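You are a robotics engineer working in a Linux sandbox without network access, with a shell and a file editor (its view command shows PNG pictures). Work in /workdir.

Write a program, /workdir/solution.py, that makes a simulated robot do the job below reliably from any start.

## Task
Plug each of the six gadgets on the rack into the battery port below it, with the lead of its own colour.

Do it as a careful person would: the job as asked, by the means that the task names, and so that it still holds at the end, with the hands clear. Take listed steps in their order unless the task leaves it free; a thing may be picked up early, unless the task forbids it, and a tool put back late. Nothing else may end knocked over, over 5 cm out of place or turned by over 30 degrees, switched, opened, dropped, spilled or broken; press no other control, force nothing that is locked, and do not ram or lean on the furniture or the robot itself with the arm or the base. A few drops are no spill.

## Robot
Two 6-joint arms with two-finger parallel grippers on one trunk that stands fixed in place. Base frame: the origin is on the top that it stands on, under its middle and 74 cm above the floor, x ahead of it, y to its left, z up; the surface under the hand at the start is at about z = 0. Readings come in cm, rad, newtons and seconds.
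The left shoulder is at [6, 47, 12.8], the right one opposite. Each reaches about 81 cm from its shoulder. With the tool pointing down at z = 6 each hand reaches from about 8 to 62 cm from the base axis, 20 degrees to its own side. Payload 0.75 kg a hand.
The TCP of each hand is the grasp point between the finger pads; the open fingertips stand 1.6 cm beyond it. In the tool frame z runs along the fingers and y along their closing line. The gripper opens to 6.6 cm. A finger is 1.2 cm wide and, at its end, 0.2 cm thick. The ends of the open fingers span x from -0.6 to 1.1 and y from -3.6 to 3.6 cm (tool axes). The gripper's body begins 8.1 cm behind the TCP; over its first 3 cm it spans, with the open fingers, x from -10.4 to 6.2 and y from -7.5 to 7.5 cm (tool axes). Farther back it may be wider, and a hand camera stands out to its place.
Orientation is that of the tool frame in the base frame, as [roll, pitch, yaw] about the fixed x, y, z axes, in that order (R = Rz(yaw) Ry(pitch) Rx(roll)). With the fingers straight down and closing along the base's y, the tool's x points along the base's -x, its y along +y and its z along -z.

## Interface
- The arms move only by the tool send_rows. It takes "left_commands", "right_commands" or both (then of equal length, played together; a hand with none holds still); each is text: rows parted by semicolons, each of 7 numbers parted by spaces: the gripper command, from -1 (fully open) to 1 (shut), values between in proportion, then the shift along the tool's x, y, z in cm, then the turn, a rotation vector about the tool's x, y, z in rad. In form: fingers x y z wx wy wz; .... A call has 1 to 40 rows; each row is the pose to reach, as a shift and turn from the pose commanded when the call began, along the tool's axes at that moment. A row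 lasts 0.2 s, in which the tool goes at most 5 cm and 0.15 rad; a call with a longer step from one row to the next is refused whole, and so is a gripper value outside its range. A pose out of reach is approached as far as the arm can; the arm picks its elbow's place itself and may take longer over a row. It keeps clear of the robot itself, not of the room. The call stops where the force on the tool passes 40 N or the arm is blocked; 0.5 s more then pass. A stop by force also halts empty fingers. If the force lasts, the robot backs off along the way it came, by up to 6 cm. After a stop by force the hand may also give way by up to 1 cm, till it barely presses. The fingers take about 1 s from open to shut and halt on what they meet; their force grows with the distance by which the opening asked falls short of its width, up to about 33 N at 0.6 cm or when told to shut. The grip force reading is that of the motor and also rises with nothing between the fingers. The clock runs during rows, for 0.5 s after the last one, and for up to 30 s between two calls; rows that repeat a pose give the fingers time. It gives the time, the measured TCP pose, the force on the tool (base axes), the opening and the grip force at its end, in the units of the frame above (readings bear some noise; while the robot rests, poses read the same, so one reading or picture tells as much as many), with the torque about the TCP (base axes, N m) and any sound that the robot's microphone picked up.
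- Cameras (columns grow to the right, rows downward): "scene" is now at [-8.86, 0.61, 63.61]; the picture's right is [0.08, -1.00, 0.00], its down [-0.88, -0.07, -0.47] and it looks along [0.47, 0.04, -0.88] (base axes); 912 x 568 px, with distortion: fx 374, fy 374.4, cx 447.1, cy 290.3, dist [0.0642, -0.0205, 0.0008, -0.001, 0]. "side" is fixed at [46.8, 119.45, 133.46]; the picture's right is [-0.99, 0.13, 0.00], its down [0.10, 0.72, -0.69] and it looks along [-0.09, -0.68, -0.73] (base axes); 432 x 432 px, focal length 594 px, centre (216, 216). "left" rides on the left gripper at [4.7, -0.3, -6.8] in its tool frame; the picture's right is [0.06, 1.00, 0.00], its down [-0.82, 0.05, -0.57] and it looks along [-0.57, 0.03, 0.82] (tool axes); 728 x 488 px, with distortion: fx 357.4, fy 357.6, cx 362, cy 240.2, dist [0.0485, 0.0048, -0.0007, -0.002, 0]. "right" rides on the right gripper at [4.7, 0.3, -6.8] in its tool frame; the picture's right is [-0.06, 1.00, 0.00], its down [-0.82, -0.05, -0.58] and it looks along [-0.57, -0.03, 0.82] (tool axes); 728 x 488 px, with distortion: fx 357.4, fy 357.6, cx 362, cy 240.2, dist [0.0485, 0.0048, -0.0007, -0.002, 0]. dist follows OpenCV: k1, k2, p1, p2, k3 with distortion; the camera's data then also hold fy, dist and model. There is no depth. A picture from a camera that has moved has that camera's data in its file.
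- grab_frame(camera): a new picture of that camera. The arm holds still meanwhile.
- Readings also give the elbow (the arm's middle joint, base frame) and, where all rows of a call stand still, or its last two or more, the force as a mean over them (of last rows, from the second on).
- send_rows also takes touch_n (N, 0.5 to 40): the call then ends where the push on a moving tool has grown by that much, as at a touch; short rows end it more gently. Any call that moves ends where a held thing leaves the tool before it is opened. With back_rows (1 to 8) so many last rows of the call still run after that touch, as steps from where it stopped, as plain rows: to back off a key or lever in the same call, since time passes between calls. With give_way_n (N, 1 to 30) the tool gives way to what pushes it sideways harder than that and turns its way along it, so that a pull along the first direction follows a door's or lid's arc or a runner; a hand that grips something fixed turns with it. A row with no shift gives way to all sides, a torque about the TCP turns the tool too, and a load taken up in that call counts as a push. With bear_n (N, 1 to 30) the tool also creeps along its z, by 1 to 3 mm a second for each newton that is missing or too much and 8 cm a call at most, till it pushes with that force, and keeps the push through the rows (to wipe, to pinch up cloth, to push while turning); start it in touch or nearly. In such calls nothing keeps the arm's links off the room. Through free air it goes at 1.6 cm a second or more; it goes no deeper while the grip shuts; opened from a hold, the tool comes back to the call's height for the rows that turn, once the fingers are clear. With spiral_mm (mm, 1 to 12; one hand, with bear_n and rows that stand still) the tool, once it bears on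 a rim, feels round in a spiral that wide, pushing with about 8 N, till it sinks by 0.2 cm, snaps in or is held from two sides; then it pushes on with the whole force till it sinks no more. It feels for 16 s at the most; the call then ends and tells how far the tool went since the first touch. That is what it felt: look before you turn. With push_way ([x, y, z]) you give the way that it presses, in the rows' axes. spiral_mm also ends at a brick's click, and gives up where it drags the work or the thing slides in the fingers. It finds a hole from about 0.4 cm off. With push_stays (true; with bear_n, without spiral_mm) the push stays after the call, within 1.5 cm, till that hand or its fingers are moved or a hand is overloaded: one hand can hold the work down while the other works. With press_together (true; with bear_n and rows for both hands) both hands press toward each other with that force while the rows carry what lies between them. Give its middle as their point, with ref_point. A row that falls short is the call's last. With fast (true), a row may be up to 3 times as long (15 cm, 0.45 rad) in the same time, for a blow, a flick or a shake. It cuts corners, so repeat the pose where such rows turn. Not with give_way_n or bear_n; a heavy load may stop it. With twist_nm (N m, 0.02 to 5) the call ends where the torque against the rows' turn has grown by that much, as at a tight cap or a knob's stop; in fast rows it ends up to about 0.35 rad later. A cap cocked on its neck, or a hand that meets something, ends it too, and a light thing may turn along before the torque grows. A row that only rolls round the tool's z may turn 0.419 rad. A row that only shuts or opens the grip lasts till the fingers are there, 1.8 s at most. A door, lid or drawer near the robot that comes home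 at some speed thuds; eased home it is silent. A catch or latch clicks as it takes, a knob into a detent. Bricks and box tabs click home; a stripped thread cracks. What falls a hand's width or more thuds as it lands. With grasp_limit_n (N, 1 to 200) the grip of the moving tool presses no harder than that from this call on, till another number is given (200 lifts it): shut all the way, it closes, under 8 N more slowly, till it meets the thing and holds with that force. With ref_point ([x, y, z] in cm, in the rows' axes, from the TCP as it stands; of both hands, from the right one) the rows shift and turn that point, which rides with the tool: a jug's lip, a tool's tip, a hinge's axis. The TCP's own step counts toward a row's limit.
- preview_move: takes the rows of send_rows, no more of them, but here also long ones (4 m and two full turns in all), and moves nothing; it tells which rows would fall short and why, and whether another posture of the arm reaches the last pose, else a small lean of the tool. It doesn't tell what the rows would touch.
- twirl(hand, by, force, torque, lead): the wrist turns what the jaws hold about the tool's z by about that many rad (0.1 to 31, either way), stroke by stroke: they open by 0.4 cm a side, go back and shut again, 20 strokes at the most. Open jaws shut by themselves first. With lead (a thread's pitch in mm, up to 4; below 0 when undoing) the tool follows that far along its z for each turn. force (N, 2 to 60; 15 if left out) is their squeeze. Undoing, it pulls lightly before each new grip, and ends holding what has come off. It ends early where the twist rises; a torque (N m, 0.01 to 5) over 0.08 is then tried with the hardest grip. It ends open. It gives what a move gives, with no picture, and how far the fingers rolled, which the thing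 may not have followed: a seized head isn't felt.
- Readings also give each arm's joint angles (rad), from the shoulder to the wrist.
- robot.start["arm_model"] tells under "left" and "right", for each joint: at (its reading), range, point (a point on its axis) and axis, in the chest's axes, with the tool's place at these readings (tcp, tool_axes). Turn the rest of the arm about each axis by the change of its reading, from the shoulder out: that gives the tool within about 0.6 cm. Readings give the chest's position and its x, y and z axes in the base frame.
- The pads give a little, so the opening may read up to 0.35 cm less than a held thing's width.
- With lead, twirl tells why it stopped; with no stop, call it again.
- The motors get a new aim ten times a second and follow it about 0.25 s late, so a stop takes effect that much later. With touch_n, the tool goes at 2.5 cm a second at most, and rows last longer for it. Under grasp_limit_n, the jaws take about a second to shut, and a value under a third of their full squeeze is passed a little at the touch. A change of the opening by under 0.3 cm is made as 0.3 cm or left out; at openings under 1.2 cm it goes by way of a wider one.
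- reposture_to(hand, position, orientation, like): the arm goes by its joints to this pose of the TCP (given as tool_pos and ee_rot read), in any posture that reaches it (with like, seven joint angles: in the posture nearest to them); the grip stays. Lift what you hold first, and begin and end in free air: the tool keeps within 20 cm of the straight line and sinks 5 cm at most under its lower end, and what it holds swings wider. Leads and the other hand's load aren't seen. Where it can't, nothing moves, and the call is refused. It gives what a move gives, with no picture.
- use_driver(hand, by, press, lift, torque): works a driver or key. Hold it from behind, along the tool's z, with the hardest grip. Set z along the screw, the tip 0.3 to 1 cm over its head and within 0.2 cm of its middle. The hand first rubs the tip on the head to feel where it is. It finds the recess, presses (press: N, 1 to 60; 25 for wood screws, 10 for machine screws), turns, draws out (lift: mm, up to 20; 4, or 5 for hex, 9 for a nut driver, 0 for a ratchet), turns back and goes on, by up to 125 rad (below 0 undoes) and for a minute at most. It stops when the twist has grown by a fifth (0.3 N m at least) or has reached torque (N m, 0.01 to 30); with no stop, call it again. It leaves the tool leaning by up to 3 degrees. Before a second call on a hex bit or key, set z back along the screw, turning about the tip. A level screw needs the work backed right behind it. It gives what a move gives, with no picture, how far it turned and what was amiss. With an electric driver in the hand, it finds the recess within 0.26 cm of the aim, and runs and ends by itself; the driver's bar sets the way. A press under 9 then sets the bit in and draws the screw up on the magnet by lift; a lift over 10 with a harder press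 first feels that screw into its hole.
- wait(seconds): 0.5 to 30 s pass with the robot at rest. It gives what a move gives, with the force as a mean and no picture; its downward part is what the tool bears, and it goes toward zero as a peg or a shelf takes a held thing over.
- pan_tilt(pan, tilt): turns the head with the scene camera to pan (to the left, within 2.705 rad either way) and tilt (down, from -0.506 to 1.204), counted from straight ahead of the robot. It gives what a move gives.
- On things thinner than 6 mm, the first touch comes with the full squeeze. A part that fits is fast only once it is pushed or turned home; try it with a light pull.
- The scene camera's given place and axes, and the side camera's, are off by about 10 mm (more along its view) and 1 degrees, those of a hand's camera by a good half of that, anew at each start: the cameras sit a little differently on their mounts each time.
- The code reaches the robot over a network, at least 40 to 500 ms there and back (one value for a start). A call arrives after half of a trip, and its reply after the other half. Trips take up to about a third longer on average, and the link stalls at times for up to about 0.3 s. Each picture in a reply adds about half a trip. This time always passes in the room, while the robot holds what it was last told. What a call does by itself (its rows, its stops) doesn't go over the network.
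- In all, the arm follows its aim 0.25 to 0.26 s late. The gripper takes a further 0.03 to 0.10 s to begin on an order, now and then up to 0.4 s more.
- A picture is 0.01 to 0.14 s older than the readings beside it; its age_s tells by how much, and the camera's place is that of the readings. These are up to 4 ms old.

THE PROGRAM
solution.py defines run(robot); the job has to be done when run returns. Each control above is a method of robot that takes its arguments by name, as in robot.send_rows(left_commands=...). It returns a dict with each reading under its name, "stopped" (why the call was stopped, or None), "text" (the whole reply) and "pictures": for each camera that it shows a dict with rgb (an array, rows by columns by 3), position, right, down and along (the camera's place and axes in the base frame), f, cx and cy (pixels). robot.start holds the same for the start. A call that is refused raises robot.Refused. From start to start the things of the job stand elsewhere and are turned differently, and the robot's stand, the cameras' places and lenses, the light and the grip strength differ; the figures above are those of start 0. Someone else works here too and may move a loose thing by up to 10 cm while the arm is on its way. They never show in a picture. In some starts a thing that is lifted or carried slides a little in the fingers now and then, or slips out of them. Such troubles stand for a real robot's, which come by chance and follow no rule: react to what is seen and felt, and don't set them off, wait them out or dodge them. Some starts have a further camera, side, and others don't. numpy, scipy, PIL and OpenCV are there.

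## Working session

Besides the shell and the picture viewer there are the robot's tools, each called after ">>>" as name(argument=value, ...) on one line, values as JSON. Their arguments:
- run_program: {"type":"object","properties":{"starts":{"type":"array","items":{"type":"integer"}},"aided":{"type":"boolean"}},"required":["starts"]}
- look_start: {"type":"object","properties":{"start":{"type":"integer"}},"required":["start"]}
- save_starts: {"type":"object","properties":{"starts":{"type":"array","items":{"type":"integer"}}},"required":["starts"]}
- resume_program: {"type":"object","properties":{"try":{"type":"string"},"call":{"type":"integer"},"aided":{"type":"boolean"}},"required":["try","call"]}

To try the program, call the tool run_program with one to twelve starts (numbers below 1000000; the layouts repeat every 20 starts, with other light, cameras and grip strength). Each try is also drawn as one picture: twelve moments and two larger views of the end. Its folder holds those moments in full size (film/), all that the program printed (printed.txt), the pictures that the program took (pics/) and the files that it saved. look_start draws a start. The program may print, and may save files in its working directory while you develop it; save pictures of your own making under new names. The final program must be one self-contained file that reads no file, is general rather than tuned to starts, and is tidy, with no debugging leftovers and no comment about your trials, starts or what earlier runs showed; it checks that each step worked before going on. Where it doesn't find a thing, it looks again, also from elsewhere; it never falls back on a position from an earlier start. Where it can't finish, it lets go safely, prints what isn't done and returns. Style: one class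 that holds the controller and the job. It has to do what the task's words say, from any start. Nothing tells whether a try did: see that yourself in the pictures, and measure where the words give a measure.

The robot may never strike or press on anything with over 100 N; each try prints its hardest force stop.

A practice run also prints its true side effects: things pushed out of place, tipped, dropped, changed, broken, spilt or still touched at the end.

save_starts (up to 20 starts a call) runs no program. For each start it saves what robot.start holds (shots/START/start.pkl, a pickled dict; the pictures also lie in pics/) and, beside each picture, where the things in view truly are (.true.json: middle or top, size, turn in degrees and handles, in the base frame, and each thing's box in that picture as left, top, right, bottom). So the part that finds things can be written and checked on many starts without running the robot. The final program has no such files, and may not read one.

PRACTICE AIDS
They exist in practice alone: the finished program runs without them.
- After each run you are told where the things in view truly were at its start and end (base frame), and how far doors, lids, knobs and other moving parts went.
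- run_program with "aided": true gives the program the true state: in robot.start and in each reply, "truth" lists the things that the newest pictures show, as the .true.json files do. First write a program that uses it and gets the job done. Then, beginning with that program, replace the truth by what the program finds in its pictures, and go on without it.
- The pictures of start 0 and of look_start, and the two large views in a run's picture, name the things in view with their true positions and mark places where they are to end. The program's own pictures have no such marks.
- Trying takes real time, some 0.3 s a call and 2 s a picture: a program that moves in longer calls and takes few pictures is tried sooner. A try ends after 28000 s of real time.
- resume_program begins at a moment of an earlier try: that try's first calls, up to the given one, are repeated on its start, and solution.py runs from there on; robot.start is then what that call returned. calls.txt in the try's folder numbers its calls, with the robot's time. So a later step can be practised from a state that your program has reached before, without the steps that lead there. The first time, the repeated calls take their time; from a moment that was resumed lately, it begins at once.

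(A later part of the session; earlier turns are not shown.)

>>> run_program(starts=[315,296,3003,88008], aided=true)

```text
start 315: the program ran to its end; ended at 2392 s after 1329 calls; force stops 2, the hardest at 50 N; side effects: charge red lead is still touched; picture: runs/040_start315/film.png
truly, at the start (base frame, cm): orange lead middle [26.9, 18.5, 0.9]; orange wide plug middle [40.6, 19.4, 1.2], turned -91.0 degrees; orange round plug middle [33.0, 16.7, 1.2], turned -91.0 degrees; red lead middle [26.0, -47.1, 0.9]; red wide plug middle [39.7, -46.5, 1.2], turned -92.0 degrees; red narrow plug middle [31.9, -49.0, 1.2], turned -92.0 degrees; blue lead middle [27.0, 30.7, 0.9]; blue wide plug middle [40.8, 31.6, 1.2], turned -91.0 degrees; blue narrow plug middle [33.0, 28.9, 1.2], turned -91.0 degrees; white lead middle [25.7, -53.1, 0.9]; white wide plug middle [39.5, -52.6, 1.2], turned -92.0 degrees; white narrow plug middle [31.7, -55.1, 1.2], turned -92.0 degrees; green lead middle [27.0, 24.7, 0.9]; green wide plug middle [40.7, 25.5, 1.2], turned -91.0 degrees; green narrow plug middle [32.9, 22.8, 1.2], turned -91.0 degrees; yellow lead middle [26.2, -41.0, 0.9]
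truly, at the end (base frame, cm): orange lead middle [20.7, 1.9, 1.2]; orange wide plug middle [15.4, 10.7, 0.8], turned -151.0 degrees; orange round plug middle [18.2, 5.9, 0.9], turned 98.0 degrees; red lead middle [8.9, 2.8, 1.8]; red wide plug middle [15.0, -3.4, 2.0], turned 77.0 degrees; red narrow plug middle [12.9, 0.9, 2.1], turned 156.0 degrees; blue lead middle [21.6, -8.6, 3.8]; blue wide plug middle [28.6, -6.0, 3.0], turned -101.0 degrees; blue narrow plug middle [31.9, -6.8, 7.9], turned -92.0 degrees; white lead middle [21.6, -19.0, 3.5]; white wide plug middle [27.8, -13.4, 3.0], turned -97.0 degrees; white narrow plug middle [30.7, -15.2, 6.5], turned -47.0 degrees; green lead middle [16.2, -17.4, 2.8]; green wide plug middle [27.0, -20.7, 2.8], turned -96.0 degrees; green narrow plug middle [15.4, -22.1, 3.1], turned -76.0 degrees; yellow lead middle [19.5, -30.2, 4.1]
: the fingers shut to 0.14 cm on it
1350 orange round plug: the fingers shut to 0.18 cm on it
1407 green narrow plug: it or the rack gives way
1430 green narrow plug: it has moved
1448 green narrow plug: it has moved
1468 green narrow plug: it has moved
1487 green narrow plug: it has moved
1506 white narrow plug: it is not to be seen within reach
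1522 white narrow plug: it is not to be seen within reach
1544 white narrow plug: it is not to be seen within reach
1559 white narrow plug: it is not to be seen within reach
1582 white narrow plug: it is not to be seen within reach
1616 red wide plug: it is not to be seen within reach
1640 red wide plug: it is not to be seen within reach
1684 red wide plug: the left hand has not arrived
1758 red wide plug: it or the rack gives way
1791 red wide plug: it is not to be seen within reach
1803 orange round plug: it is not to be seen within reach
1816 orange round plug: it is not to be seen within reach
1829 orange round plug: stopped in row 7 (left hand): the force on the tool changed by as much as was asked; the commanded pose now lie
1848 orange round plug: it is not to be seen within reach
1862 orange round plug: stopped in row 7 (left hand): the force on the tool changed by as much as was asked; the commanded pose now lie
1880 green narrow plug: it has moved
1899 green narrow plug: it has moved
1917 green narrow plug: it has moved
1942 green narrow plug: it has moved
1964 green narrow plug: it has moved
1981 white narrow plug: it is not to be seen within reach
1993 white narrow plug: it is not to be seen within reach
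2018 white narrow plug: it has moved
2035 white narrow plug: it is not to be seen within reach
2055 white narrow plug: it is not to be seen within reach
2068 red wide plug: it lies among the plugged leads
2082 red wide plug: it lies among the plugged leads
2118 red wide plug: it is not to be seen within reach
2142 red wide plug: it is not to be seen within reach
2165 red wide plug: it is not to be seen within reach
2185 orange round plug: it is not to be seen within reach
2198 orange round plug: it is not to be seen within reach
2211 orange round plug: stopped in row 7 (left hand): the force on the tool changed by as much as was asked; the commanded pose now lie
2238 orange round plug: the fingers shut to 0.0 cm on it
2373 orange round plug: it has slid in the fingers
2392 Not plugged in: orange wide plug, orange round plug, red wide plug, red narrow plug, white narrow plug, green wide plug, green nar

start 296: the program ran to its end; ended at 2574 s after 1423 calls; force stops 6, the hardest at 52 N; side effects: none; picture: runs/040_start296/film.png
truly, at the start (base frame, cm): orange lead middle [35.8, 28.0, 0.9]; orange wide plug middle [49.3, 30.8, 1.2], turned -83.0 degrees; orange round plug middle [42.1, 27.1, 1.2], turned -83.0 degrees; red lead middle [34.5, -36.8, 0.9]; red wide plug middle [48.2, -35.3, 1.2], turned -89.0 degrees; red narrow plug middle [40.6, -38.3, 1.2], turned -88.0 degrees; blue lead middle [34.2, 40.1, 0.9]; blue wide plug middle [47.7, 42.9, 1.2], turned -83.0 degrees; blue narrow plug middle [40.4, 39.1, 1.2], turned -83.0 degrees; white lead middle [34.7, -42.8, 0.9]; white wide plug middle [48.4, -41.4, 1.2], turned -89.0 degrees; white narrow plug middle [40.7, -44.4, 1.2], turned -88.0 degrees; green lead middle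 [35.0, 34.1, 0.9]; green wide plug middle [48.5, 36.9, 1.2], turned -83.0 degrees; green narrow plug middle [41.2, 33.1, 1.2], turned -83.0 degrees; yellow lead middle [34.4, -30.7, 0.9]
truly, at the end (base frame, cm): orange lead middle [31.4, 12.2, 2.9]; orange wide plug middle [34.4, 16.7, 3.0], turned -91.0 degrees; orange round plug middle [38.3, 16.6, 8.9], turned -87.0 degrees; red lead middle [29.2, 6.5, 3.0]; red wide plug middle [34.4, 10.4, 2.9], turned -95.0 degrees; red narrow plug middle [38.3, 10.4, 7.9], turned -87.0 degrees; blue lead middle [24.1, 1.0, 0.7]; blue wide plug middle [34.7, 2.7, 3.0], turned -92.0 degrees; blue narrow plug middle [23.6, -1.0, 0.9], turned -102.0 degrees; white lead middle [29.2, -10.8, 2.8]; white wide plug middle [34.7, -4.6, 3.0], turned -89.0 degrees; white narrow plug middle [35.9, -5.2, 8.0], turned -71.0 degrees; green lead middle [19.7, -18.4, 2.1]; green wide plug middle [21.7, -15.7, 0.7], turned -88.0 degrees; green narrow plug middle [28.2, -11.1, 0.9], turned -99.0 degrees; yellow lead middle [22.7, -18.4, 2.7]
ce on the tool changed by as much as was asked; the commanded pose now l
574 green narrow plug: it has moved
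614 green narrow plug: the fingers shut to 0.0 cm on it
777 blue wide plug: HALT
921 blue narrow plug: HALT
992 blue narrow plug: it or the rack gives way
1025 blue narrow plug: it has slid in the fingers
1075 blue narrow plug: it has slid in the fingers
1107 blue narrow plug: it has slid in the fingers
1143 red narrow plug: LET GO
1154 red narrow plug: it is not to be seen within reach
1188 red narrow plug: the fingers shut to 0.0 cm on it
1208 red narrow plug: the fingers shut to 0.0 cm on it
1230 red narrow plug: the left hand has not arrived
1492 yellow round plug: it has moved
1511 yellow round plug: it is not to be seen within reach
1523 yellow round plug: it has moved
1571 yellow round plug: it or the rack gives way
1608 yellow round plug: it has moved
1631 green narrow plug: the fingers shut to 1.6 cm on it
1663 green narrow plug: the fingers shut to 1.6 cm on it
1685 green narrow plug: the fingers shut to 0.0 cm on it
1707 green narrow plug: it has slid in the fingers
1742 green narrow plug: the fingers shut to 0.0 cm on it
1784 blue narrow plug: it or the rack gives way
1829 blue narrow plug: it or the rack gives way
1881 blue narrow plug: it or the rack gives way
1926 blue narrow plug: it or the rack gives way
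1970 blue narrow plug: it or the rack gives way
1989 red narrow plug: stopped in row 4 (left hand): the held thing left the tool; the commanded pose is now the measured one
2053 yellow round plug: it has moved
2068 yellow round plug: it has moved
2099 yellow round plug: stopped in row 6 (right hand): the force on the tool passed its limit at 49 N (the readings are from after the 
2124 yellow round plug: it has moved
2146 yellow round plug: it has moved
2182 green wide plug: it is not to be seen within reach
2204 green wide plug: stopped in row 5 (right hand): the force on the tool passed its limit at 40 N (the readings are from after the st
2265 green wide plug: the fingers shut to 1.29 cm on it
2286 green wide plug: the fingers shut to 1.29 cm on it
2315 green wide plug: the fingers shut to 1.67 cm on it
2379 blue narrow plug: it or the rack gives way
2431 blue narrow plug: it or the rack gives way
2475 blue narrow plug: it or the rack gives way
2519 blue narrow plug: it or the rack gives way
2563 blue narrow plug: it or the rack gives way
2574 Not plugged in: blue narrow plug, green wide plug, green narrow plug, yellow round plug

start 3003: the program ran to its end; ended at 1706 s after 806 calls; force stops 0; side effects: none; picture: runs/040_start3003/film.png
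truly, at the start (base frame, cm): orange lead middle [26.5, 30.6, 0.9]; orange wide plug middle [40.2, 32.4, 1.2], turned -87.0 degrees; orange round plug middle [32.8, 29.2, 1.2], turned -87.0 degrees; red lead middle [28.0, -32.1, 0.9]; red wide plug middle [41.8, -32.0, 1.2], turned -94.0 degrees; red narrow plug middle [33.9, -34.3, 1.2], turned -94.0 degrees; blue lead middle [25.9, 42.9, 0.9]; blue wide plug middle [39.6, 44.6, 1.2], turned -87.0 degrees; blue narrow plug middle [32.0, 41.4, 1.2], turned -87.0 degrees; white lead middle [27.6, -38.1, 0.9]; white wide plug middle [41.4, -38.1, 1.2], turned -94.0 degrees; white narrow plug middle [33.5, -40.3, 1.2], turned -94.0 degrees; green lead middle [26.2, 36.8, 0.9]; green wide plug middle [39.9, 38.5, 1.2], turned -87.0 degrees; green narrow plug middle [32.3, 35.3, 1.2], turned -87.0 degrees; yellow lead middle [28.5, -26.0, 0.9]
truly, at the end (base frame, cm): orange lead middle [21.7, 17.6, 4.2]; orange wide plug middle [28.2, 20.6, 3.0], turned -90.0 degrees; orange round plug middle [32.0, 20.6, 8.8], turned -90.0 degrees; red lead middle [20.9, 12.6, 3.1]; red wide plug middle [28.2, 14.2, 3.0], turned -91.0 degrees; red narrow plug middle [32.0, 14.2, 7.8], turned -89.0 degrees; blue lead middle [21.7, 3.6, 3.7]; blue wide plug middle [28.3, 6.6, 3.0], turned -92.0 degrees; blue narrow plug middle [32.0, 6.3, 7.9], turned -84.0 degrees; white lead middle [21.6, -3.2, 4.0]; white wide plug middle [28.4, -0.7, 3.0], turned -92.0 degrees; white narrow plug middle [32.1, -1.0, 8.1], turned -85.0 degrees; green lead middle [22.5, -5.9, 2.3]; green wide plug middle [28.2, -11.7, 0.6], turned -145.0 degrees; green narrow plug middle [32.2, -8.1, 7.8], turned -91.0 degrees; yellow lead middle [22.0, -18.3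, 4.2]
323 yellow round plug: HALT
594 green narrow plug: LET GO
609 green narrow plug: it is not to be seen within reach
640 green narrow plug: it has moved
656 green narrow plug: it has moved
907 blue wide plug: HALT
1022 blue narrow plug: HALT
1155 red narrow plug: LET GO
1174 red narrow plug: it has moved
1194 red narrow plug: the left hand has not arrived
1465 green wide plug: it is not to be seen within reach
1491 green wide plug: it is not to be seen within reach
1518 green wide plug: it is not to be seen within reach
1544 green wide plug: it is not to be seen within reach
1571 green wide plug: it is not to be seen within reach
1597 green wide plug: it is not to be seen within reach
1622 green wide plug: it is not to be seen within reach
1649 green wide plug: it is not to be seen within reach
1674 green wide plug: it is not to be seen within reach
1701 green wide plug: it is not to be seen within reach
1706 Not plugged in: green wide plug

start 88008: the program ran to its end; ended at 2131 s after 1135 calls; force stops 2, the hardest at 48 N; side effects: none; picture: runs/040_start88008/film.png
truly, at the start (base frame, cm): orange lead middle [33.6, 28.3, 0.9]; orange wide plug middle [47.3, 29.8, 1.2], turned -88.0 degrees; orange round plug middle [39.8, 26.8, 1.2], turned -88.0 degrees; red lead middle [33.4, -36.8, 0.9]; red wide plug middle [47.0, -34.4, 1.2], turned -85.0 degrees; red narrow plug middle [39.6, -37.9, 1.2], turned -85.0 degrees; blue lead middle [33.2, 40.6, 0.9]; blue wide plug middle [47.0, 42.0, 1.2], turned -88.0 degrees; blue narrow plug middle [39.3, 39.0, 1.2], turned -88.0 degrees; white lead middle [34.0, -42.8, 0.9]; white wide plug middle [47.6, -40.5, 1.2], turned -85.0 degrees; white narrow plug middle [40.1, -44.0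, 1.2], turned -85.0 degrees; green lead middle [33.4, 34.5, 0.9]; green wide plug middle [47.1, 35.9, 1.2], turned -88.0 degrees; green narrow plug middle [39.5, 32.9, 1.2], turned -88.0 degrees; yellow lead middle [32.8, -30.7, 0.9]
truly, at the end (base frame, cm): orange lead middle [24.4, 13.7, 4.1]; orange wide plug middle [31.5, 16.2, 3.0], turned -89.0 degrees; orange round plug middle [35.3, 16.1, 8.9], turned -86.0 degrees; red lead middle [21.6, 5.5, 1.7]; red wide plug middle [31.0, 8.9, 1.3], turned -78.0 degrees; red narrow plug middle [24.6, 3.5, 4.1], turned 139.0 degrees; blue lead middle [21.0, -2.7, 0.5]; blue wide plug middle [31.7, 2.1, 2.8], turned -86.0 degrees; blue narrow plug middle [18.8, -3.4, 0.6], turned 128.0 degrees; white lead middle [26.1, -8.7, 4.2]; white wide plug middle [32.4, -5.1, 3.0], turned -90.0 degrees; white narrow plug middle [36.1, -5.2, 8.1], turned -84.0 degrees; green lead middle [27.4, -17.3, 4.3]; green wide plug middle [32.7, -12.4, 3.0], turned -90.0 degrees; green narrow plug middle [36.4, -12.5, 7.9], turned -83.0 degrees; yellow lead middle [21.3, -15.3, 0.9]
or the rack gives way
359 yellow round plug: it has moved
379 yellow round plug: it is not to be seen within reach
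394 yellow round plug: stopped in row 4 (right hand): the force on the tool passed its limit at 46 N (the readings are from after the 
457 green wide plug: the fingers shut to 1.09 cm on it
586 green narrow plug: LET GO
765 blue wide plug: HALT
850 blue narrow plug: HALT
920 blue narrow plug: it or the rack gives way
953 blue narrow plug: it has slid in the fingers
986 blue narrow plug: the fingers shut to 1.69 cm on it
1018 blue narrow plug: it has slid in the fingers
1063 red narrow plug: LET GO
1068 red narrow plug: it has moved
1089 red narrow plug: stopped in row 35 (left hand): the force on the tool changed by as much as was asked; the commanded pose now lies
1166 red narrow plug: it or the rack gives way
1194 red narrow plug: it is not to be seen within reach
1354 yellow round plug: it is not to be seen within reach
1367 yellow round plug: it has moved
1395 yellow round plug: the fingers shut to 0.26 cm on it
1417 yellow round plug: it is not to be seen within reach
1443 yellow round plug: it is not to be seen within reach
1462 blue narrow plug: it has moved
1489 blue narrow plug: it has moved
1530 blue narrow plug: it has moved
1559 blue narrow plug: it has moved
1596 blue narrow plug: it has moved
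1662 red narrow plug: it or the rack gives way
1702 red narrow plug: it has slid in the fingers
1728 red narrow plug: it is not to be seen within reach
1746 red narrow plug: it is not to be seen within reach
1774 red narrow plug: it is not to be seen within reach
1794 yellow round plug: it is not to be seen within reach
1813 yellow round plug: it is not to be seen within reach
1839 yellow round plug: it is not to be seen within reach
1858 yellow round plug: it is not to be seen within reach
1884 yellow round plug: it is not to be seen within reach
1905 blue narrow plug: it has moved
1929 blue narrow plug: stopped in row 5 (left hand): the force on the tool changed by as much as was asked; the commanded pose now lies
1958 blue narrow plug: the fingers shut to 0.0 cm on it
1985 blue narrow plug: it has moved
2012 blue narrow plug: the fingers shut to 0.0 cm on it
2037 red narrow plug: it has moved
2053 red narrow plug: it has moved
2073 red narrow plug: the fingers shut to 0.47 cm on it
2090 red narrow plug: it has moved
2123 red narrow plug: it has moved
2130 Not plugged in: red wide plug, red narrow plug, blue narrow plug, yellow round plug
```

```bash
cd /workdir && ls src src_v029 && diff -r src_v029 src
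```

```text
src:
a_geo.py
b_rack.py
b_see.py
c_job.py
consts.py

src_v029:
a_geo.py
b_rack.py
b_see.py
c_job.py
consts.py
diff -r src_v029/b_rack.py src/b_rack.py
8a9,18
> def fit_stuck(view, colour, kind):
>     """Like fit_outline, for a plug that may stick in its port. A gadget behind it hides most of its colour's edge."""
>     start = pose(port_of(colour, kind) - STUCK_OUT)
>     plug, share = fit_outline(view, colour, kind, start, STUCK_SPREAD)
>     if kind == 'wide' or share < 0.2:
>         return plug, share
>     plug, share = fit_outline(view, colour, kind, start, STUCK_SPREAD, by_brightness=True)
>     return plug, share - 0.1
> 
> 
144,150c154,166
< def shows_plugged(view, colour, kind):
<     """Whether the plug's colour shows where its body stands out from its port. White must outshine what is beside."""
<     top = np.array([[(x, y, 0.6) for x in (-2.3, -1.9, -1.5)] for y in (-1.7, -0.25, 0, 0.25, 1.7)])
<     pixels = project(view, port_of(colour, kind) + top)
<     right, _, middle, _, left = sample(view.rgb, pixels).mean((1, 2)) + 15
<     plain = colour != 'white' or middle > 1.55 * min(left, right)
<     return plain and sample(colour_map(view, colour), pixels[1:-1]).mean() > 0.72
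---
> def shows_plugged(first, later, colour, kind):
>     """Whether the place where a plug stands out from its port, empty in the first picture, shows it in the later one.
> 
>     Glare takes the colour out of a plug, so the look of its gadget's top counts as well.
>     """
>     x, y, z = GADGET_PORTS[colour]
>     top = np.array([[(x + 1.2, y + off, 2 * z - 7.5) for off in (-1, 0, 1)]])
>     body = port_of(colour, kind) + [[(out, off, 0.6) for out, off in product((-2.6, -2.3, -2), (-0.25, 0, 0.25))]]
>     empty, now = (sample(view.rgb, project(view, body)) for view in (first, later))
>     way = np.median(sample(later.rgb, project(later, top)), 1) - empty
>     like_gadget = np.sum((now - empty) * way, -1) / np.sum(way ** 2 + 1, -1)
>     coloured = sample(colour_map(later, colour), project(later, body)) * (colour != 'white')
>     return np.mean((like_gadget > 0.4) | (coloured > 0.7)) > 0.6
diff -r src_v029/b_see.py src/b_see.py
47c47
<     for rise in (0, 4, 8):
---
>     for rise, inset in ((0, 0.5), (4, 2), (8, 2)):
49c49
<         best[(passing[..., 0] > -3.5) & (np.abs(passing[..., 1]) < RACK_HALF_WIDTH - 2)] = 0
---
>         best[(passing[..., 0] > -3.5) & (np.abs(passing[..., 1]) < RACK_HALF_WIDTH - inset)] = 0
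85c85
< def plug_edges(view, colour, plug, outline, span, surely_there=False):
---
> def plug_edges(view, colour, plug, outline, span, by_brightness=False):
88c88
<     A white plug may stand against the pale battery, so where it surely is, any change in brightness counts.
---
>     By brightness, any change counts: for a plug that stands against something of its own colour.
103c103
<     if colour == 'white' and surely_there:
---
>     if by_brightness:
112c112
< def fit_outline(view, colour, kind, start, spread, spans=(0.6, 0.3, 0.12), surely_there=False):
---
> def fit_outline(view, colour, kind, start, spread, spans=(0.6, 0.3, 0.12), by_brightness=False):
124c124
<         offsets, plain = plug_edges(view, colour, plug, outline, span, surely_there)
---
>         offsets, plain = plug_edges(view, colour, plug, outline, span, by_brightness)
diff -r src_v029/c_job.py src/c_job.py
329a330,334
>     def arms_for(self, colour):
>         """Both arms, first the one that is better placed for a gadget's ports."""
>         aside = carry(self.rack, BATTERY_PORTS[colour])[1]
>         return sorted(self.arms, key=lambda arm: (self.serves(arm, colour), aside * arm.side), reverse=True)
> 
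347,348d351
<         aside = carry(self.rack, BATTERY_PORTS[colour])[1]
<         arms = sorted(self.arms, key=lambda arm: (self.serves(arm, colour), aside * arm.side), reverse=True)
350c353
<             for arm in (arm for arm in arms if self.reaches(arm, guess[:3, 3])):
---
>             for arm in (arm for arm in self.arms_for(colour) if self.reaches(arm, guess[:3, 3])):
371c374
<         fits = [(None, 0.55), fit_outline(view, colour, kind, pose(port_of(colour, kind) - (1.7, 0, 0)), STUCK_SPREAD)]
---
>         fits = [(None, 0.55), fit_stuck(view, colour, kind)]
383c386,387
<         plug, share = fit_plug(self.look(arm), colour, kind, plug, LYING_SPREAD)
---
>         view, at_port = self.look(arm), norm(plug[:3, 3] - port_of(colour, kind) + STUCK_OUT) < 1
>         plug, share = fit_stuck(view, colour, kind) if at_port else fit_plug(view, colour, kind, plug, LYING_SPREAD)
386c390
<         grasp, at_port = self.grasp_pose(plug), norm(plug[:3, 3] - port_of(colour, kind) + (1.7, 0, 0)) < 1
---
>         grasp = self.grasp_pose(plug)
412c416
<             seen, share = fit_outline(view, *held.end, start, spread, spans, surely_there=True)
---
>             seen, share = fit_outline(view, *held.end, start, spread, spans, by_brightness=held.colour == 'white')
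603c607
<         """Takes the held plug, unless it sticks in its port, to a place from which it can be taken up again."""
---
>         """Takes the held plug, unless it sticks fast in its port, to a place from which it can be taken up again."""
606c610,611
<             return
---
>             x -= 2.5
>             self.move(arm, self.tip_at(arm, (x, y, z)), speed=2.5, touch_n=22)
645c650
<         if not any(shows_plugged(view, colour, kind) for kind in ('wide', GADGET_PLUGS[colour])):
---
>         if not any(shows_plugged(self.head.view, view, colour, kind) for kind in ('wide', GADGET_PLUGS[colour])):
647a653,667
>     def draw_out(self, colour):
>         """Hooks the loop of a lead that is plugged into the battery alone, and draws its loose end off the rack."""
>         self.park(*self.arms)
>         port, arm = BATTERY_PORTS[colour], self.arms_for(colour)[0]
>         self.expected[colour, GADGET_PLUGS[colour]] = pose(port + LOOSE_END)
>         if any(found.score > 0.6 for found in spot_plugs(self.overview(), colour, port + LOOSE_END, (5, 6))):
>             return
>         farthest = max(-22, TRUNK_CLEARANCE - carry(self.rack, port)[0])
>         start, end = (hand_pose((x, port[1] - 3, 0.05), 0, tilt) @ pose(-PINCH)
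>                       for x, tilt in ((-7, PICK_TILT), (farthest, -0.3)))
>         arm.opening = 0.3
>         self.move(arm, moved(start, (0, 0, 15)), moved(start, (0, 0, 1.5)), speed=10)
>         self.move(arm, start, end, speed=2.5, touch_n=22)
>         self.move(arm, moved(end, (2.5, 0, 1)), moved(end, (5, 0, 14)), speed=8)
> 
654,655c674,675
<                 if kind == 'wide' and count in (2, 4) and (colour, kind) not in self.expected:
<                     self.untangle(colour)
---
>                 if count in (2, 4) and (colour, kind) not in self.expected:
>                     (self.untangle if kind == 'wide' else self.draw_out)(colour)
670c690
<                 self.plugged = {end for end in self.plugged if shows_plugged(view, *end)}
---
>                 self.plugged = {end for end in self.plugged if shows_plugged(self.head.view, view, *end)}
diff -r src_v029/consts.py src/consts.py
53a54,55
> # How far ahead of the base's middle the fingertips stay, so that the hand is clear of the trunk.
> TRUNK_CLEARANCE = 9
65a68,69
> # Where the middle of a plug is, counted back from its port, when it sticks part way in.
> STUCK_OUT = np.array([1.7, 0, 0])
```

```bash
cd /workdir && cat src/consts.py && cat src/c_job.py | sed -n 1,330p
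```

```text
# Colours as (log red/green, log green/blue), with that of the table top for reference.
HUES = {'orange': (0.68, 0.87), 'red': (1.1, 0.1), 'blue': (-0.47, -0.54),
        'white': (0.02, 0.05), 'green': (-0.8, 0.58), 'yellow': (0.15, 1.25)}
WOOD = np.array([0.19, 0.35])

# The rack: for each gadget its own port and the battery port below it.
RACK_HALF_WIDTH = 23
LEDGE_HEIGHT = 5.8
PORT_Y = (18.3, 11.9, 4.3, -3.0, -10.3, -17.5)
BATTERY_PORTS = {colour: np.array([0.0, y, 3.0]) for colour, y in zip(HUES, PORT_Y)}
GADGET_PORTS = {colour: BATTERY_PORTS[colour] + (3.7, 0, up) for colour, up in zip(HUES, (6, 5, 5, 5.2, 5, 5.8))}
GADGET_PLUGS = dict(zip(HUES, ('round', 'narrow', 'narrow', 'narrow', 'narrow', 'round')))
PORT_SIZES = {'wide': (1.33, 0.555), 'narrow': (0.94, 0.35), 'round': (0.65, 0.65)}
# Strokes of the numerals over the battery ports, in tenths of a millimetre.
NUMERAL_RISE = 1.935
NUMERALS = (
    ((-40, 31), (1, 47), (1, -41), (-38, -41), (27, -41)),
    ((-34, 30), (-25, 42), (-4, 47), (17, 41), (26, 25), (17, 6), (-21, -20), (-35, -41), (30, -41)),
    ((-33, 32), (-20, 44), (-1, 47), (19, 41), (26, 27), (15, 10), (-8, 4), (17, -3), (28, -20), (19, -37),
     (-2, -42), (-23, -38), (-35, -26)),
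    ((14, -41), (14, 47), (5, 47), (-40, -19), (33, -19)),
    ((27, 48), (-27, 48), (-31, 5), (2, 14), (22, 5), (30, -14), (21, -36), (-1, -43), (-22, -39), (-33, -27)),
    ((24, 37), (0, 47), (-22, 38), (-33, 10), (-31, -20), (-20, -38), (0, -43), (20, -35), (26, -15), (19, 5),
     (0, 12), (-30, -2)))
FACE_CELL = 0.03

# Plugs: length, width and height of the body, and length of the metal tip.
BODIES = {'wide': (2.8, 1.7, 1.2), 'narrow': (2.8, 1.4, 1.2), 'round': (2.8, 1.3, 1.2)}
TIP_LENGTHS = {'wide': 0.9, 'narrow': 0.6, 'round': 1.0}
EDGE_RADIUS = 0.15

# An open finger in the tool frame: the middle of its tip, and its outline as the hand camera sees it.
FINGERTIP = np.array([0.47, 3.3, 1.62])
PINCH = FINGERTIP * (1, 0, 1)
FINGER_OUTLINE = FINGERTIP + np.array([(-1.03, 0, -3), (-0.51, 0, 0), (0.51, 0, 0), (1.03, 2, -3)])

FULL_OPENING = 6.6
PAD_GIVE = 0.115
PICK_TILT = 0.2
# How far the fingertips reach below the middle of a plug that they hold.
GRIP_DEPTH = 0.25
ROW_TIME = 0.2
# The soft joints: N m for each rad that a joint is behind its aim; the rad that it sags for each cm by which the tool
# stands out from it; and the rad that it takes to overcome its friction, bare and for each rad of sag.
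STIFFNESS = np.array([60, 280, 280, 60, 120, 7])
SAG = np.array([0, 0.4, 0.27, 0.5, 0.45, 0]) / 1000
FRICTION = np.array([3, 1.5, 1.5, 2.5, 3, 2]) / 1000
LOAD_FRICTION = np.array([0, 0.62, 0.62, 0, 0, 0])
# The most, in rad, by which a lasting push may bend a joint; at a little more the robot drops its aim.
BEND_LIMIT = 0.085
# Height of a held plug at which the rest of its lead hangs clear of everything on the table.
CARRY_HEIGHT = 42
# How far ahead of the base's middle the fingertips stay, so that the hand is clear of the trunk.
TRUNK_CLEARANCE = 9
# Where the loose plug of a lead that is laid out comes to lie, counted from its battery port.
LOOSE_END = np.array([-12.7, -3, -2.4])
# The pushes on a plug, in newtons, each with the rad by which its nose is rocked up, as it jams where it sits askew.
PUSHES = ((3, 0), (8, 0), (12, 0), (15, 0), (18, 0),
          (15, 0.1), (21, 0.02), (15, -0.09), (24, 0.04), (15, 0.18), (28, 0.09))
# For distances from the rack's middle, the push that it takes unheld; and the forces with which a hand holds it.
UNHELD_PUSH = (5, 12, 17), (18.5, 13, 9)
HOLD_DOWN = (0, 0, -24)
HOLD_BACK = (-8, 0, -24)
# How far below a port's middle a plug is aimed, as it rides up under the push, and the places (y, z) tried around that.
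AIM_BELOW = {'wide': 0.04, 'narrow': 0.13, 'round': 0.06}
SEARCH = ((0, 0), (0, -0.17), (0, 0.2), (0.28, 0), (-0.28, 0))
# Where the middle of a plug is, counted back from its port, when it sticks part way in.
STUCK_OUT = np.array([1.7, 0, 0])
# How far a plug's pose may be from its first guess: on the table, held, slid in the fingers and part way in its port.
LYING_SPREAD = (1, 1, 0.15, 0.02, 0.02, 0.3)
HELD_SPREAD = (0.3, 0.1, 0.1, 0.005, 0.05, 0.01)
SLID_SPREAD = (0.3, 0.1, 0.2, 0.005, 0.3, 0.01)
STUCK_SPREAD = (0.4, 0.2, 0.1, 0.02, 0.05, 0.05)


class LeadPlugger:
    """Moves the two arms and does the job. Poses are in the rack frame, where nothing else is said."""

    def __init__(self, robot):
        self.robot = robot
        self.arms = [self.make_arm(name, side) for name, side in (('left', 1), ('right', -1))]
        self.rack = self.head = None
        self.plugged = set()
        self.expected = {}
        self.troubles = RuntimeError, robot.Refused
        self.note(robot.start)
        for arm in self.arms:
            arm.aim = arm.read

    def make_arm(self, name, side):
        start = self.robot.start
        chain = make_chain(start['arm_model'][name], np.array(start['chest position'], float))
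        return SimpleNamespace(name=name, side=side, chain=chain, q=chain.at, offsets=np.zeros(6), rack=np.eye(4),
                               mount=None, wood=WOOD, opening=FULL_OPENING, held=None, on_rack=False,
                               bracing=False, aim_known=False)

    def other(self, arm):
        return self.arms[arm.side > 0]

    # -------------------------------------------------------------------------------------------------- moving

    def note(self, reply):
        """Takes over the readings of a reply, and follows by ear whether a held plug sits in its port."""
        self.reply = reply
        for arm in self.arms:
            turn = Rotation.from_euler('xyz', reply[f'{arm.name}_ee_rot']).as_rotvec()
            arm.read = pose(reply[f'{arm.name}_tool_pos'], turn)
            rough = np.array(reply[f'{arm.name}_joint angles'], float)[arm.chain.joints]
            exact = inverse(arm.chain, arm.read, rough)
            arm.q = rough if exact is None else exact
            arm.width = reply[f'{arm.name}_width']
            if arm.held and arm.held.at_port:
                for sound in re.findall('snap|pop', reply.get('heard') or ''):
                    (self.plugged.add if sound == 'snap' else self.plugged.discard)(arm.held.end)

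    @staticmethod
    def tool(arm, q=None):
        """Where the tool truly is at the joint readings q."""
        return inv(arm.rack) @ forward(arm.chain, (arm.q if q is None else q) + arm.offsets)

    @staticmethod
    def joints(arm, goal, near=None):
        """Joint readings at which the tool truly has the pose; None where it is out of reach."""
        chain, goal = arm.chain, arm.rack @ goal
        shoulder, elbow, wrist = chain.points[[1, 2, 4]]
        out = carry(goal @ inv(chain.tool), wrist) - shoulder
        if norm(out) > norm(elbow - shoulder) + norm(wrist - elbow) - 1.5:
            return None
        if near is None:
            swing = np.arctan2(out[1], out[0]) - np.arctan2(*(wrist - shoulder)[1::-1])
            near = chain.at.copy()
            near[0] += swing * chain.axes[0, 2]
            near[5] += (heading(goal @ inv(chain.tool)) - swing) * chain.axes[5, 2]
            near[5] = (near[5] + np.pi) % (2 * np.pi) - np.pi
        q = inverse(chain, goal, near + arm.offsets)
        if q is None:
            return None
        q = q - arm.offsets
        return q if np.all((q > chain.limits[:, 0] + 0.06) & (q < chain.limits[:, 1] - 0.06)) else None

    def route(self, arm, goals, speed):
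        """Times and joint readings along straight lines through the goals.

        The wrist turns the way round that it can. Where a pose is out of reach, the fingers lean away from the
        shoulder by as much as it takes.
        """
        here = before = self.tool(arm)
        shoulder = carry(inv(arm.rack), arm.chain.points[1])
        times, path, lean = [0], [arm.q], 0
        for goal in goals:
            way = gap(here, goal)
            if abs(path[-1][5] + way[5] * arm.chain.axes[5, 2]) > np.pi:
                way[3:] *= 1 - 2 * np.pi / norm(way[3:])
            steps = int(max(norm(way[:3]) / 2, norm(way[3:]) / 0.1)) + 1
            for part in np.outer(np.arange(1, steps + 1) / steps, way):
                wanted = moved(here, part[:3], part[3:])
                axis = np.cross(wanted[:3, 3] - shoulder, (0, 0, 1))
                for lean in np.arange(max(0, lean - 0.15), 0.01 + max(0, wanted[2, 3] - 4) / 20, 0.05):
                    leaning = moved(wanted, turn=axis / norm(axis) * lean)
                    q = self.joints(arm, leaning, path[-1])
                    if q is not None:
                        break
                else:
                    raise RuntimeError(f'the {arm.name} hand cannot reach {wanted[:3, 3].round(1)}')
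                step = gap(before, leaning)
                times.append(times[-1] + max(norm(step[:3]) / speed, norm(step[3:]) / 0.55, 1e-3))
                path.append(q)
                before = leaning
            here = goal
        return np.array(times), np.array(path)

    def move(self, arm, *goals, speed=16, calm=False, **options):
        """Moves the tool through the goals. A calm move is smoothed over the swing of a hanging lead."""
        times, path = self.route(arm, goals, speed)
        clock = np.linspace(0, times[-1], int(times[-1] / ROW_TIME) + 2)
        path = np.transpose([np.interp(clock, times, joint) for joint in path.T])
        for rows in (5, 6) if calm else (2,):
            path = np.transpose([np.convolve(np.pad(joint, rows - 1, 'edge'), np.ones(rows) / rows, 'valid')
                                 for joint in path.T])
        lead = self.aimed(arm) - arm.q - softness(arm.chain, arm.q)[0]
        kept, aims = np.clip(lead, -0.025, 0.025) * (times[-1] < 0.7), []
        for last, q in zip(path, path[1:]):
            sag, band = softness(arm.chain, q)
            lead = np.clip(lead + (q - last) * band / 0.001, np.minimum(kept, -band), np.maximum(kept, band))
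            aims.append(forward(arm.chain, q + sag + lead))
        for first in range(0, len(aims), 36):
            halt = self.send(arm, aims[first:first + 36], **options)
            if halt:
                raise RuntimeError(halt)
        if norm(gap(self.tool(arm), self.tool(arm, path[-1]))[:3]) > 3:
            arm.aim_known = False
            raise RuntimeError(f'the {arm.name} hand has not arrived')

    @staticmethod
    def aimed(arm):
        """The joint angles at which the motors aim."""
        q = inverse(arm.chain, arm.aim, arm.q)
        return arm.q if q is None else q

    def press(self, arm, goal, force=(0, 0, 0)):
        """Aims the soft joints so far past the goal that the fingertips, held back there, push with the force.

        A wiggle frees the joints from their friction. What would bend them too far to last is added as a short shove.
        """
        q = self.joints(arm, goal, arm.q)
        if q is None:
            raise RuntimeError(f'the {arm.name} hand cannot reach the rack')
        sag, band = softness(arm.chain, q)
        jacobian = forward(arm.chain, q, True)[1]
        force, lever = arm.rack[:3, :3] @ force, (arm.rack @ goal)[:3, :3] @ PINCH
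        bend = jacobian.T @ np.r_[force, np.cross(lever, force)] / 100 / STIFFNESS
        shove = bend * (1 - BEND_LIMIT / max(BEND_LIMIT, np.abs(bend).max()))
        start, end = self.aimed(arm), q + sag + bend - shove
        path = list(np.linspace(start, end, int(np.abs(end - start).max() / 0.015) + 3)[1:])
        if force.any():
            path += [end + (band + 0.004) * part for part in (1, -1, 1, -0.8, 0.5, 0)]
        if shove.any():
            path += [end + shove + (band + 0.004) * part for part in (0, 1, -1, 0.5, 0)] + [end]
        self.send(arm, [forward(arm.chain, q) for q in path], fast=bool(shove.any()))

    def send(self, arm, aims, **options):
        """Sends poses, given as the robot reads them, as rows. Gives the reason if they were cut short."""
        rows = [arm.aim]
        for aim in aims:
            last, way = rows[-1], gap(rows[-1], aim)
            steps = int(max(norm(way[:3]) / 4.8, norm(way[3:]) / 0.135) / (3 if options.get('fast') else 1)) + 1
            rows += [moved(last, way[:3] * k / steps, way[3:] * k / steps) for k in range(1, steps + 1)]
        grip = 1 - 2 * arm.opening / FULL_OPENING
        text = ';'.join(' '.join(f'{value:.5f}' for value in (grip, *twist(inv(arm.aim) @ row))) for row in rows[1:])
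        self.note(self.robot.send_rows(**{f'{arm.name}_commands': text}, **options))
        short = re.search(r'as far as the arm can: row (\d+).*', self.reply['text'])
        arm.aim = rows[int(short[1]) if short else -1]
        arm.aim_known &= not short
        if self.reply['stopped']:
            for each in self.arms:
                each.aim, each.aim_known, each.bracing = each.read, False, False
        return self.reply['stopped'] or short and f'the {arm.name} hand went only {short[0]}'

    def resync(self, arm, aim=None):
        """After a stop the robot's aim is not known. In free air, this sets it anew: as given, or to the tool."""
        if not arm.aim_known:
            aim = arm.read if aim is None else aim
            angles = Rotation.from_matrix(aim[:3, :3]).as_euler('xyz')
            like = np.array(self.reply[f'{arm.name}_joint angles'], float)
            like[arm.chain.joints] = inverse(arm.chain, aim, arm.q)
            self.note(self.robot.reposture_to(hand=arm.name, position=aim[:3, 3].tolist(), orientation=angles.tolist(),
                                              like=like.tolist()))
            arm.aim, arm.aim_known = aim, True

    def set_fingers(self, arm, opening):
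        arm.opening = opening
        self.send(arm, [arm.aim] * 2)

    def park(self, *arms):
        """Takes hands up and out to their own sides, clear of the table's middle and of the head's view."""
        for arm in arms:
            here = self.tool(arm)
            goal = inv(arm.rack) @ hand_pose((30, 48 * arm.side, 24))
            if norm(gap(here, goal)[:3]) > 4:
                try:
                    self.move(arm, moved(here, (0, 0, max(0, 18 - here[2, 3]))), goal, speed=20)
                except RuntimeError:
                    arm.aim_known = False
            self.resync(arm, arm.rack @ goal)

    # ------------------------------------------------------------------------------------------------- looking

    def grab(self, camera):
        return make_view(self.robot.grab_frame(camera=camera)['pictures'][camera])

    def find_rack(self):
        """Places the rack and the head's camera in the base frame, by the rack's marks."""
        def placed(x):
            return rough @ pose((x[0], x[1], 0), (0, 0, x[2]))

        def camera(x):
            return view.given @ pose(x[3:6], x[6:])

        for pan, tilt in ((0, 1.0), (0.1, 0.95), (-0.1, 1.05)):
            self.robot.pan_tilt(pan=pan, tilt=tilt)
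            self.note(self.robot.wait(seconds=1.5))
            view = self.grab('scene')
            rough = spot_rack(view)
            view.pose = inv(rough) @ view.given
            view.wood = table_colour(view)
            points, pixels = sight_rack(view, (1.5, 0.6, 0.3), (1, 1, 1.5, 0.02, 0.02, 0.02), 0.7)
            if len(points) >= 4:
                break
        else:
            raise RuntimeError('the rack does not show in the head camera')
        x = solve(lambda x: (project(view, points, inv(placed(x)) @ camera(x)) - pixels) / 0.4, np.zeros(9),
                  (9, 9, 1, 0.7, 0.7, 2, 0.012, 0.012, 0.012))
        self.rack = placed(x)
        view.pose = inv(self.rack) @ camera(x)
        self.head = SimpleNamespace(view=view, shift=np.eye(4))

    def overview(self):
        """A picture from the head. If the rack has moved, its frame goes along."""
        view, first = self.grab('scene'), self.head.view
        step = inv(self.head.shift) @ rack_shift(first, view, self.head.shift)
        self.head.shift, self.rack = self.head.shift @ step, self.rack @ step
        for arm in self.arms:
            arm.rack = arm.rack @ step
        view.pose, view.wood = inv(self.head.shift) @ first.pose, first.wood
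        return view

    def look(self, arm):
        """A picture from a hand."""
        view = self.grab(arm.name)
        if arm.mount is None:
            arm.mount = arm.given_mount = inv(arm.read) @ view.given
        view.q = arm.q
        view.pose, view.wood = self.tool(arm) @ arm.mount, arm.wood
        return view

    def survey(self, arm):
        """Looks at the rack from several places, to learn where it stands and how the arm's readings err."""
        arm.rack, arm.errors, arm.sightings, arm.fingertips = self.rack, np.zeros(15), [], None
        arm.opening = FULL_OPENING
        middle, views = carry(inv(self.rack), (self.rack[0, 3], 0, 0))[1] * arm.side, []
        stations = ((-12, max(9, middle + 14), 13, -0.2, 0.5, 0), (-8, 21, 8, -0.45, 0.25, -0.15),
                    (-5, 13, 13, 0.15, 0.2, 0.2), (-5, (13 + middle) / 2, 6, 0.3, 0.2, 0),
                    (-4, middle - 2, 11, -0.1, 0.35, -0.25), (-4, middle + 1, 5, 0, 0.2, 0),
                    (-9, 9, 11, -0.5, 0.45, 0.1), (-4, 16, 5, 0, 0.2, 0))
        for x, y, z, yaw, tilt, roll in stations:
            goal = moved(hand_pose((x, y * arm.side, z), yaw * arm.side, tilt), turn=(roll * arm.side, 0, 0))
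            if self.joints(arm, goal) is None:
                continue
            self.move(arm, goal)
            views.append(self.look(arm))
            points, pixels = sight_rack(views[-1], (2, 1, 0.4) if arm.sightings else (5, 2, 1, 0.4))
            if len(points) >= (3 if arm.sightings else 5):
                arm.sightings.append((views[-1], points, pixels))
                self.calibrate(arm)
        if len(arm.sightings) < 4:
            raise RuntimeError(f'the rack does not show in the {arm.name} camera')
        arm.wood = np.median([table_colour(view) for view, _, _ in arm.sightings], 0)
        for _ in range(2):
            arm.fingertips = spot_fingertips(views, arm.mount)
            self.calibrate(arm)

    def take_bearings(self):
        """Finds the rack with all three cameras, anew if that fails or the rack is moved meanwhile."""
        for _ in range(3):
            try:
                self.park(*self.arms)
                self.find_rack()
                for arm in self.arms:
                    self.survey(arm)
                    self.park(arm)
                self.overview()
                if np.allclose(self.head.shift, np.eye(4)):
                    return
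            except self.troubles as trouble:
                print(f'Finding the rack: {trouble}')
        raise RuntimeError('the rack is not found')

    def calibrate(self, arm):
        """Fits the rack's pose, the joints' offsets and the camera's mount to what the hand has seen."""
        def misfit(x):
            arm.rack = moved(self.rack, x[:3], (0, 0, x[3]))
            arm.offsets = np.r_[0, x[4:9]]
            arm.mount = moved(arm.given_mount, x[9:12], x[12:])
            errors = [(project(view, points, self.tool(arm, view.q) @ arm.mount) - pixels) / 1.5
                      for view, points, pixels in arm.sightings]
            if arm.fingertips is not None:
                tips = FINGERTIP * [(1, -1, 1), (1, 1, 1)]
                errors.append((project(arm.sightings[0][0], tips, arm.mount) - arm.fingertips) / 1.5)
            return np.vstack(errors)

        spread = (3, 3, 0.4, 0.1) + (0.015, 0.015, 0.05, 0.05, 0.05) + (0.7, 0.7, 0.7, 0.01, 0.01, 0.01)
        arm.errors = solve(misfit, arm.errors, spread)
        return misfit(arm.errors)

    # ------------------------------------------------------------------------------------------------- picking

    @staticmethod
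    def candidates(view, colour):
        """Poses at which the head's picture may show a loose plug; of equally likely ones, the farthest first."""
        found = spot_plugs(view, colour, (-2, 0, 1), (32, 62), 4)
        found.sort(key=lambda one: -one.score - 0.03 * one.pose[0, 3])
        return [one.pose for one in found]

    @staticmethod
    def grasp_pose(plug):
        """Tool pose at which the fingertips straddle a lying plug; beside the rack, the hand leans away from it."""
        x, y, z = carry(plug, (-0.2, 0, 0))
        lean = np.interp(abs(y) - RACK_HALF_WIDTH, (-1, 0, 3, 4, 6.5, 8), (0, 0.22, 0.22, 0.15, 0.15, 0)) * (x > -2)
        hand = hand_pose((x, y, z - GRIP_DEPTH + lean / 3), heading(plug), PICK_TILT)
        return moved(hand, turn=(-lean * np.sign(y), 0, 0)) @ pose(-PINCH)

    def reaches(self, arm, *points):
        """Whether the hand can hold a level plug at all of these points."""
        return all(norm((carry(arm.rack, point) - arm.chain.points[0])[:2]) > 15
                   and self.joints(arm, self.grasp_pose(pose(point))) is not None for point in points)

    def serves(self, arm, colour):
        """Whether the hand can work at a gadget's ports and before them, and leaves room for the other on the rack."""
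        port, beyond = BATTERY_PORTS[colour], np.array([0, -arm.side, 0])
        return port @ beyond < 6 and self.reaches(arm, port + beyond, GADGET_PORTS[colour] + beyond,
                                                  port + LOOSE_END + 3 * beyond)

    def arms_for(self, colour):
```

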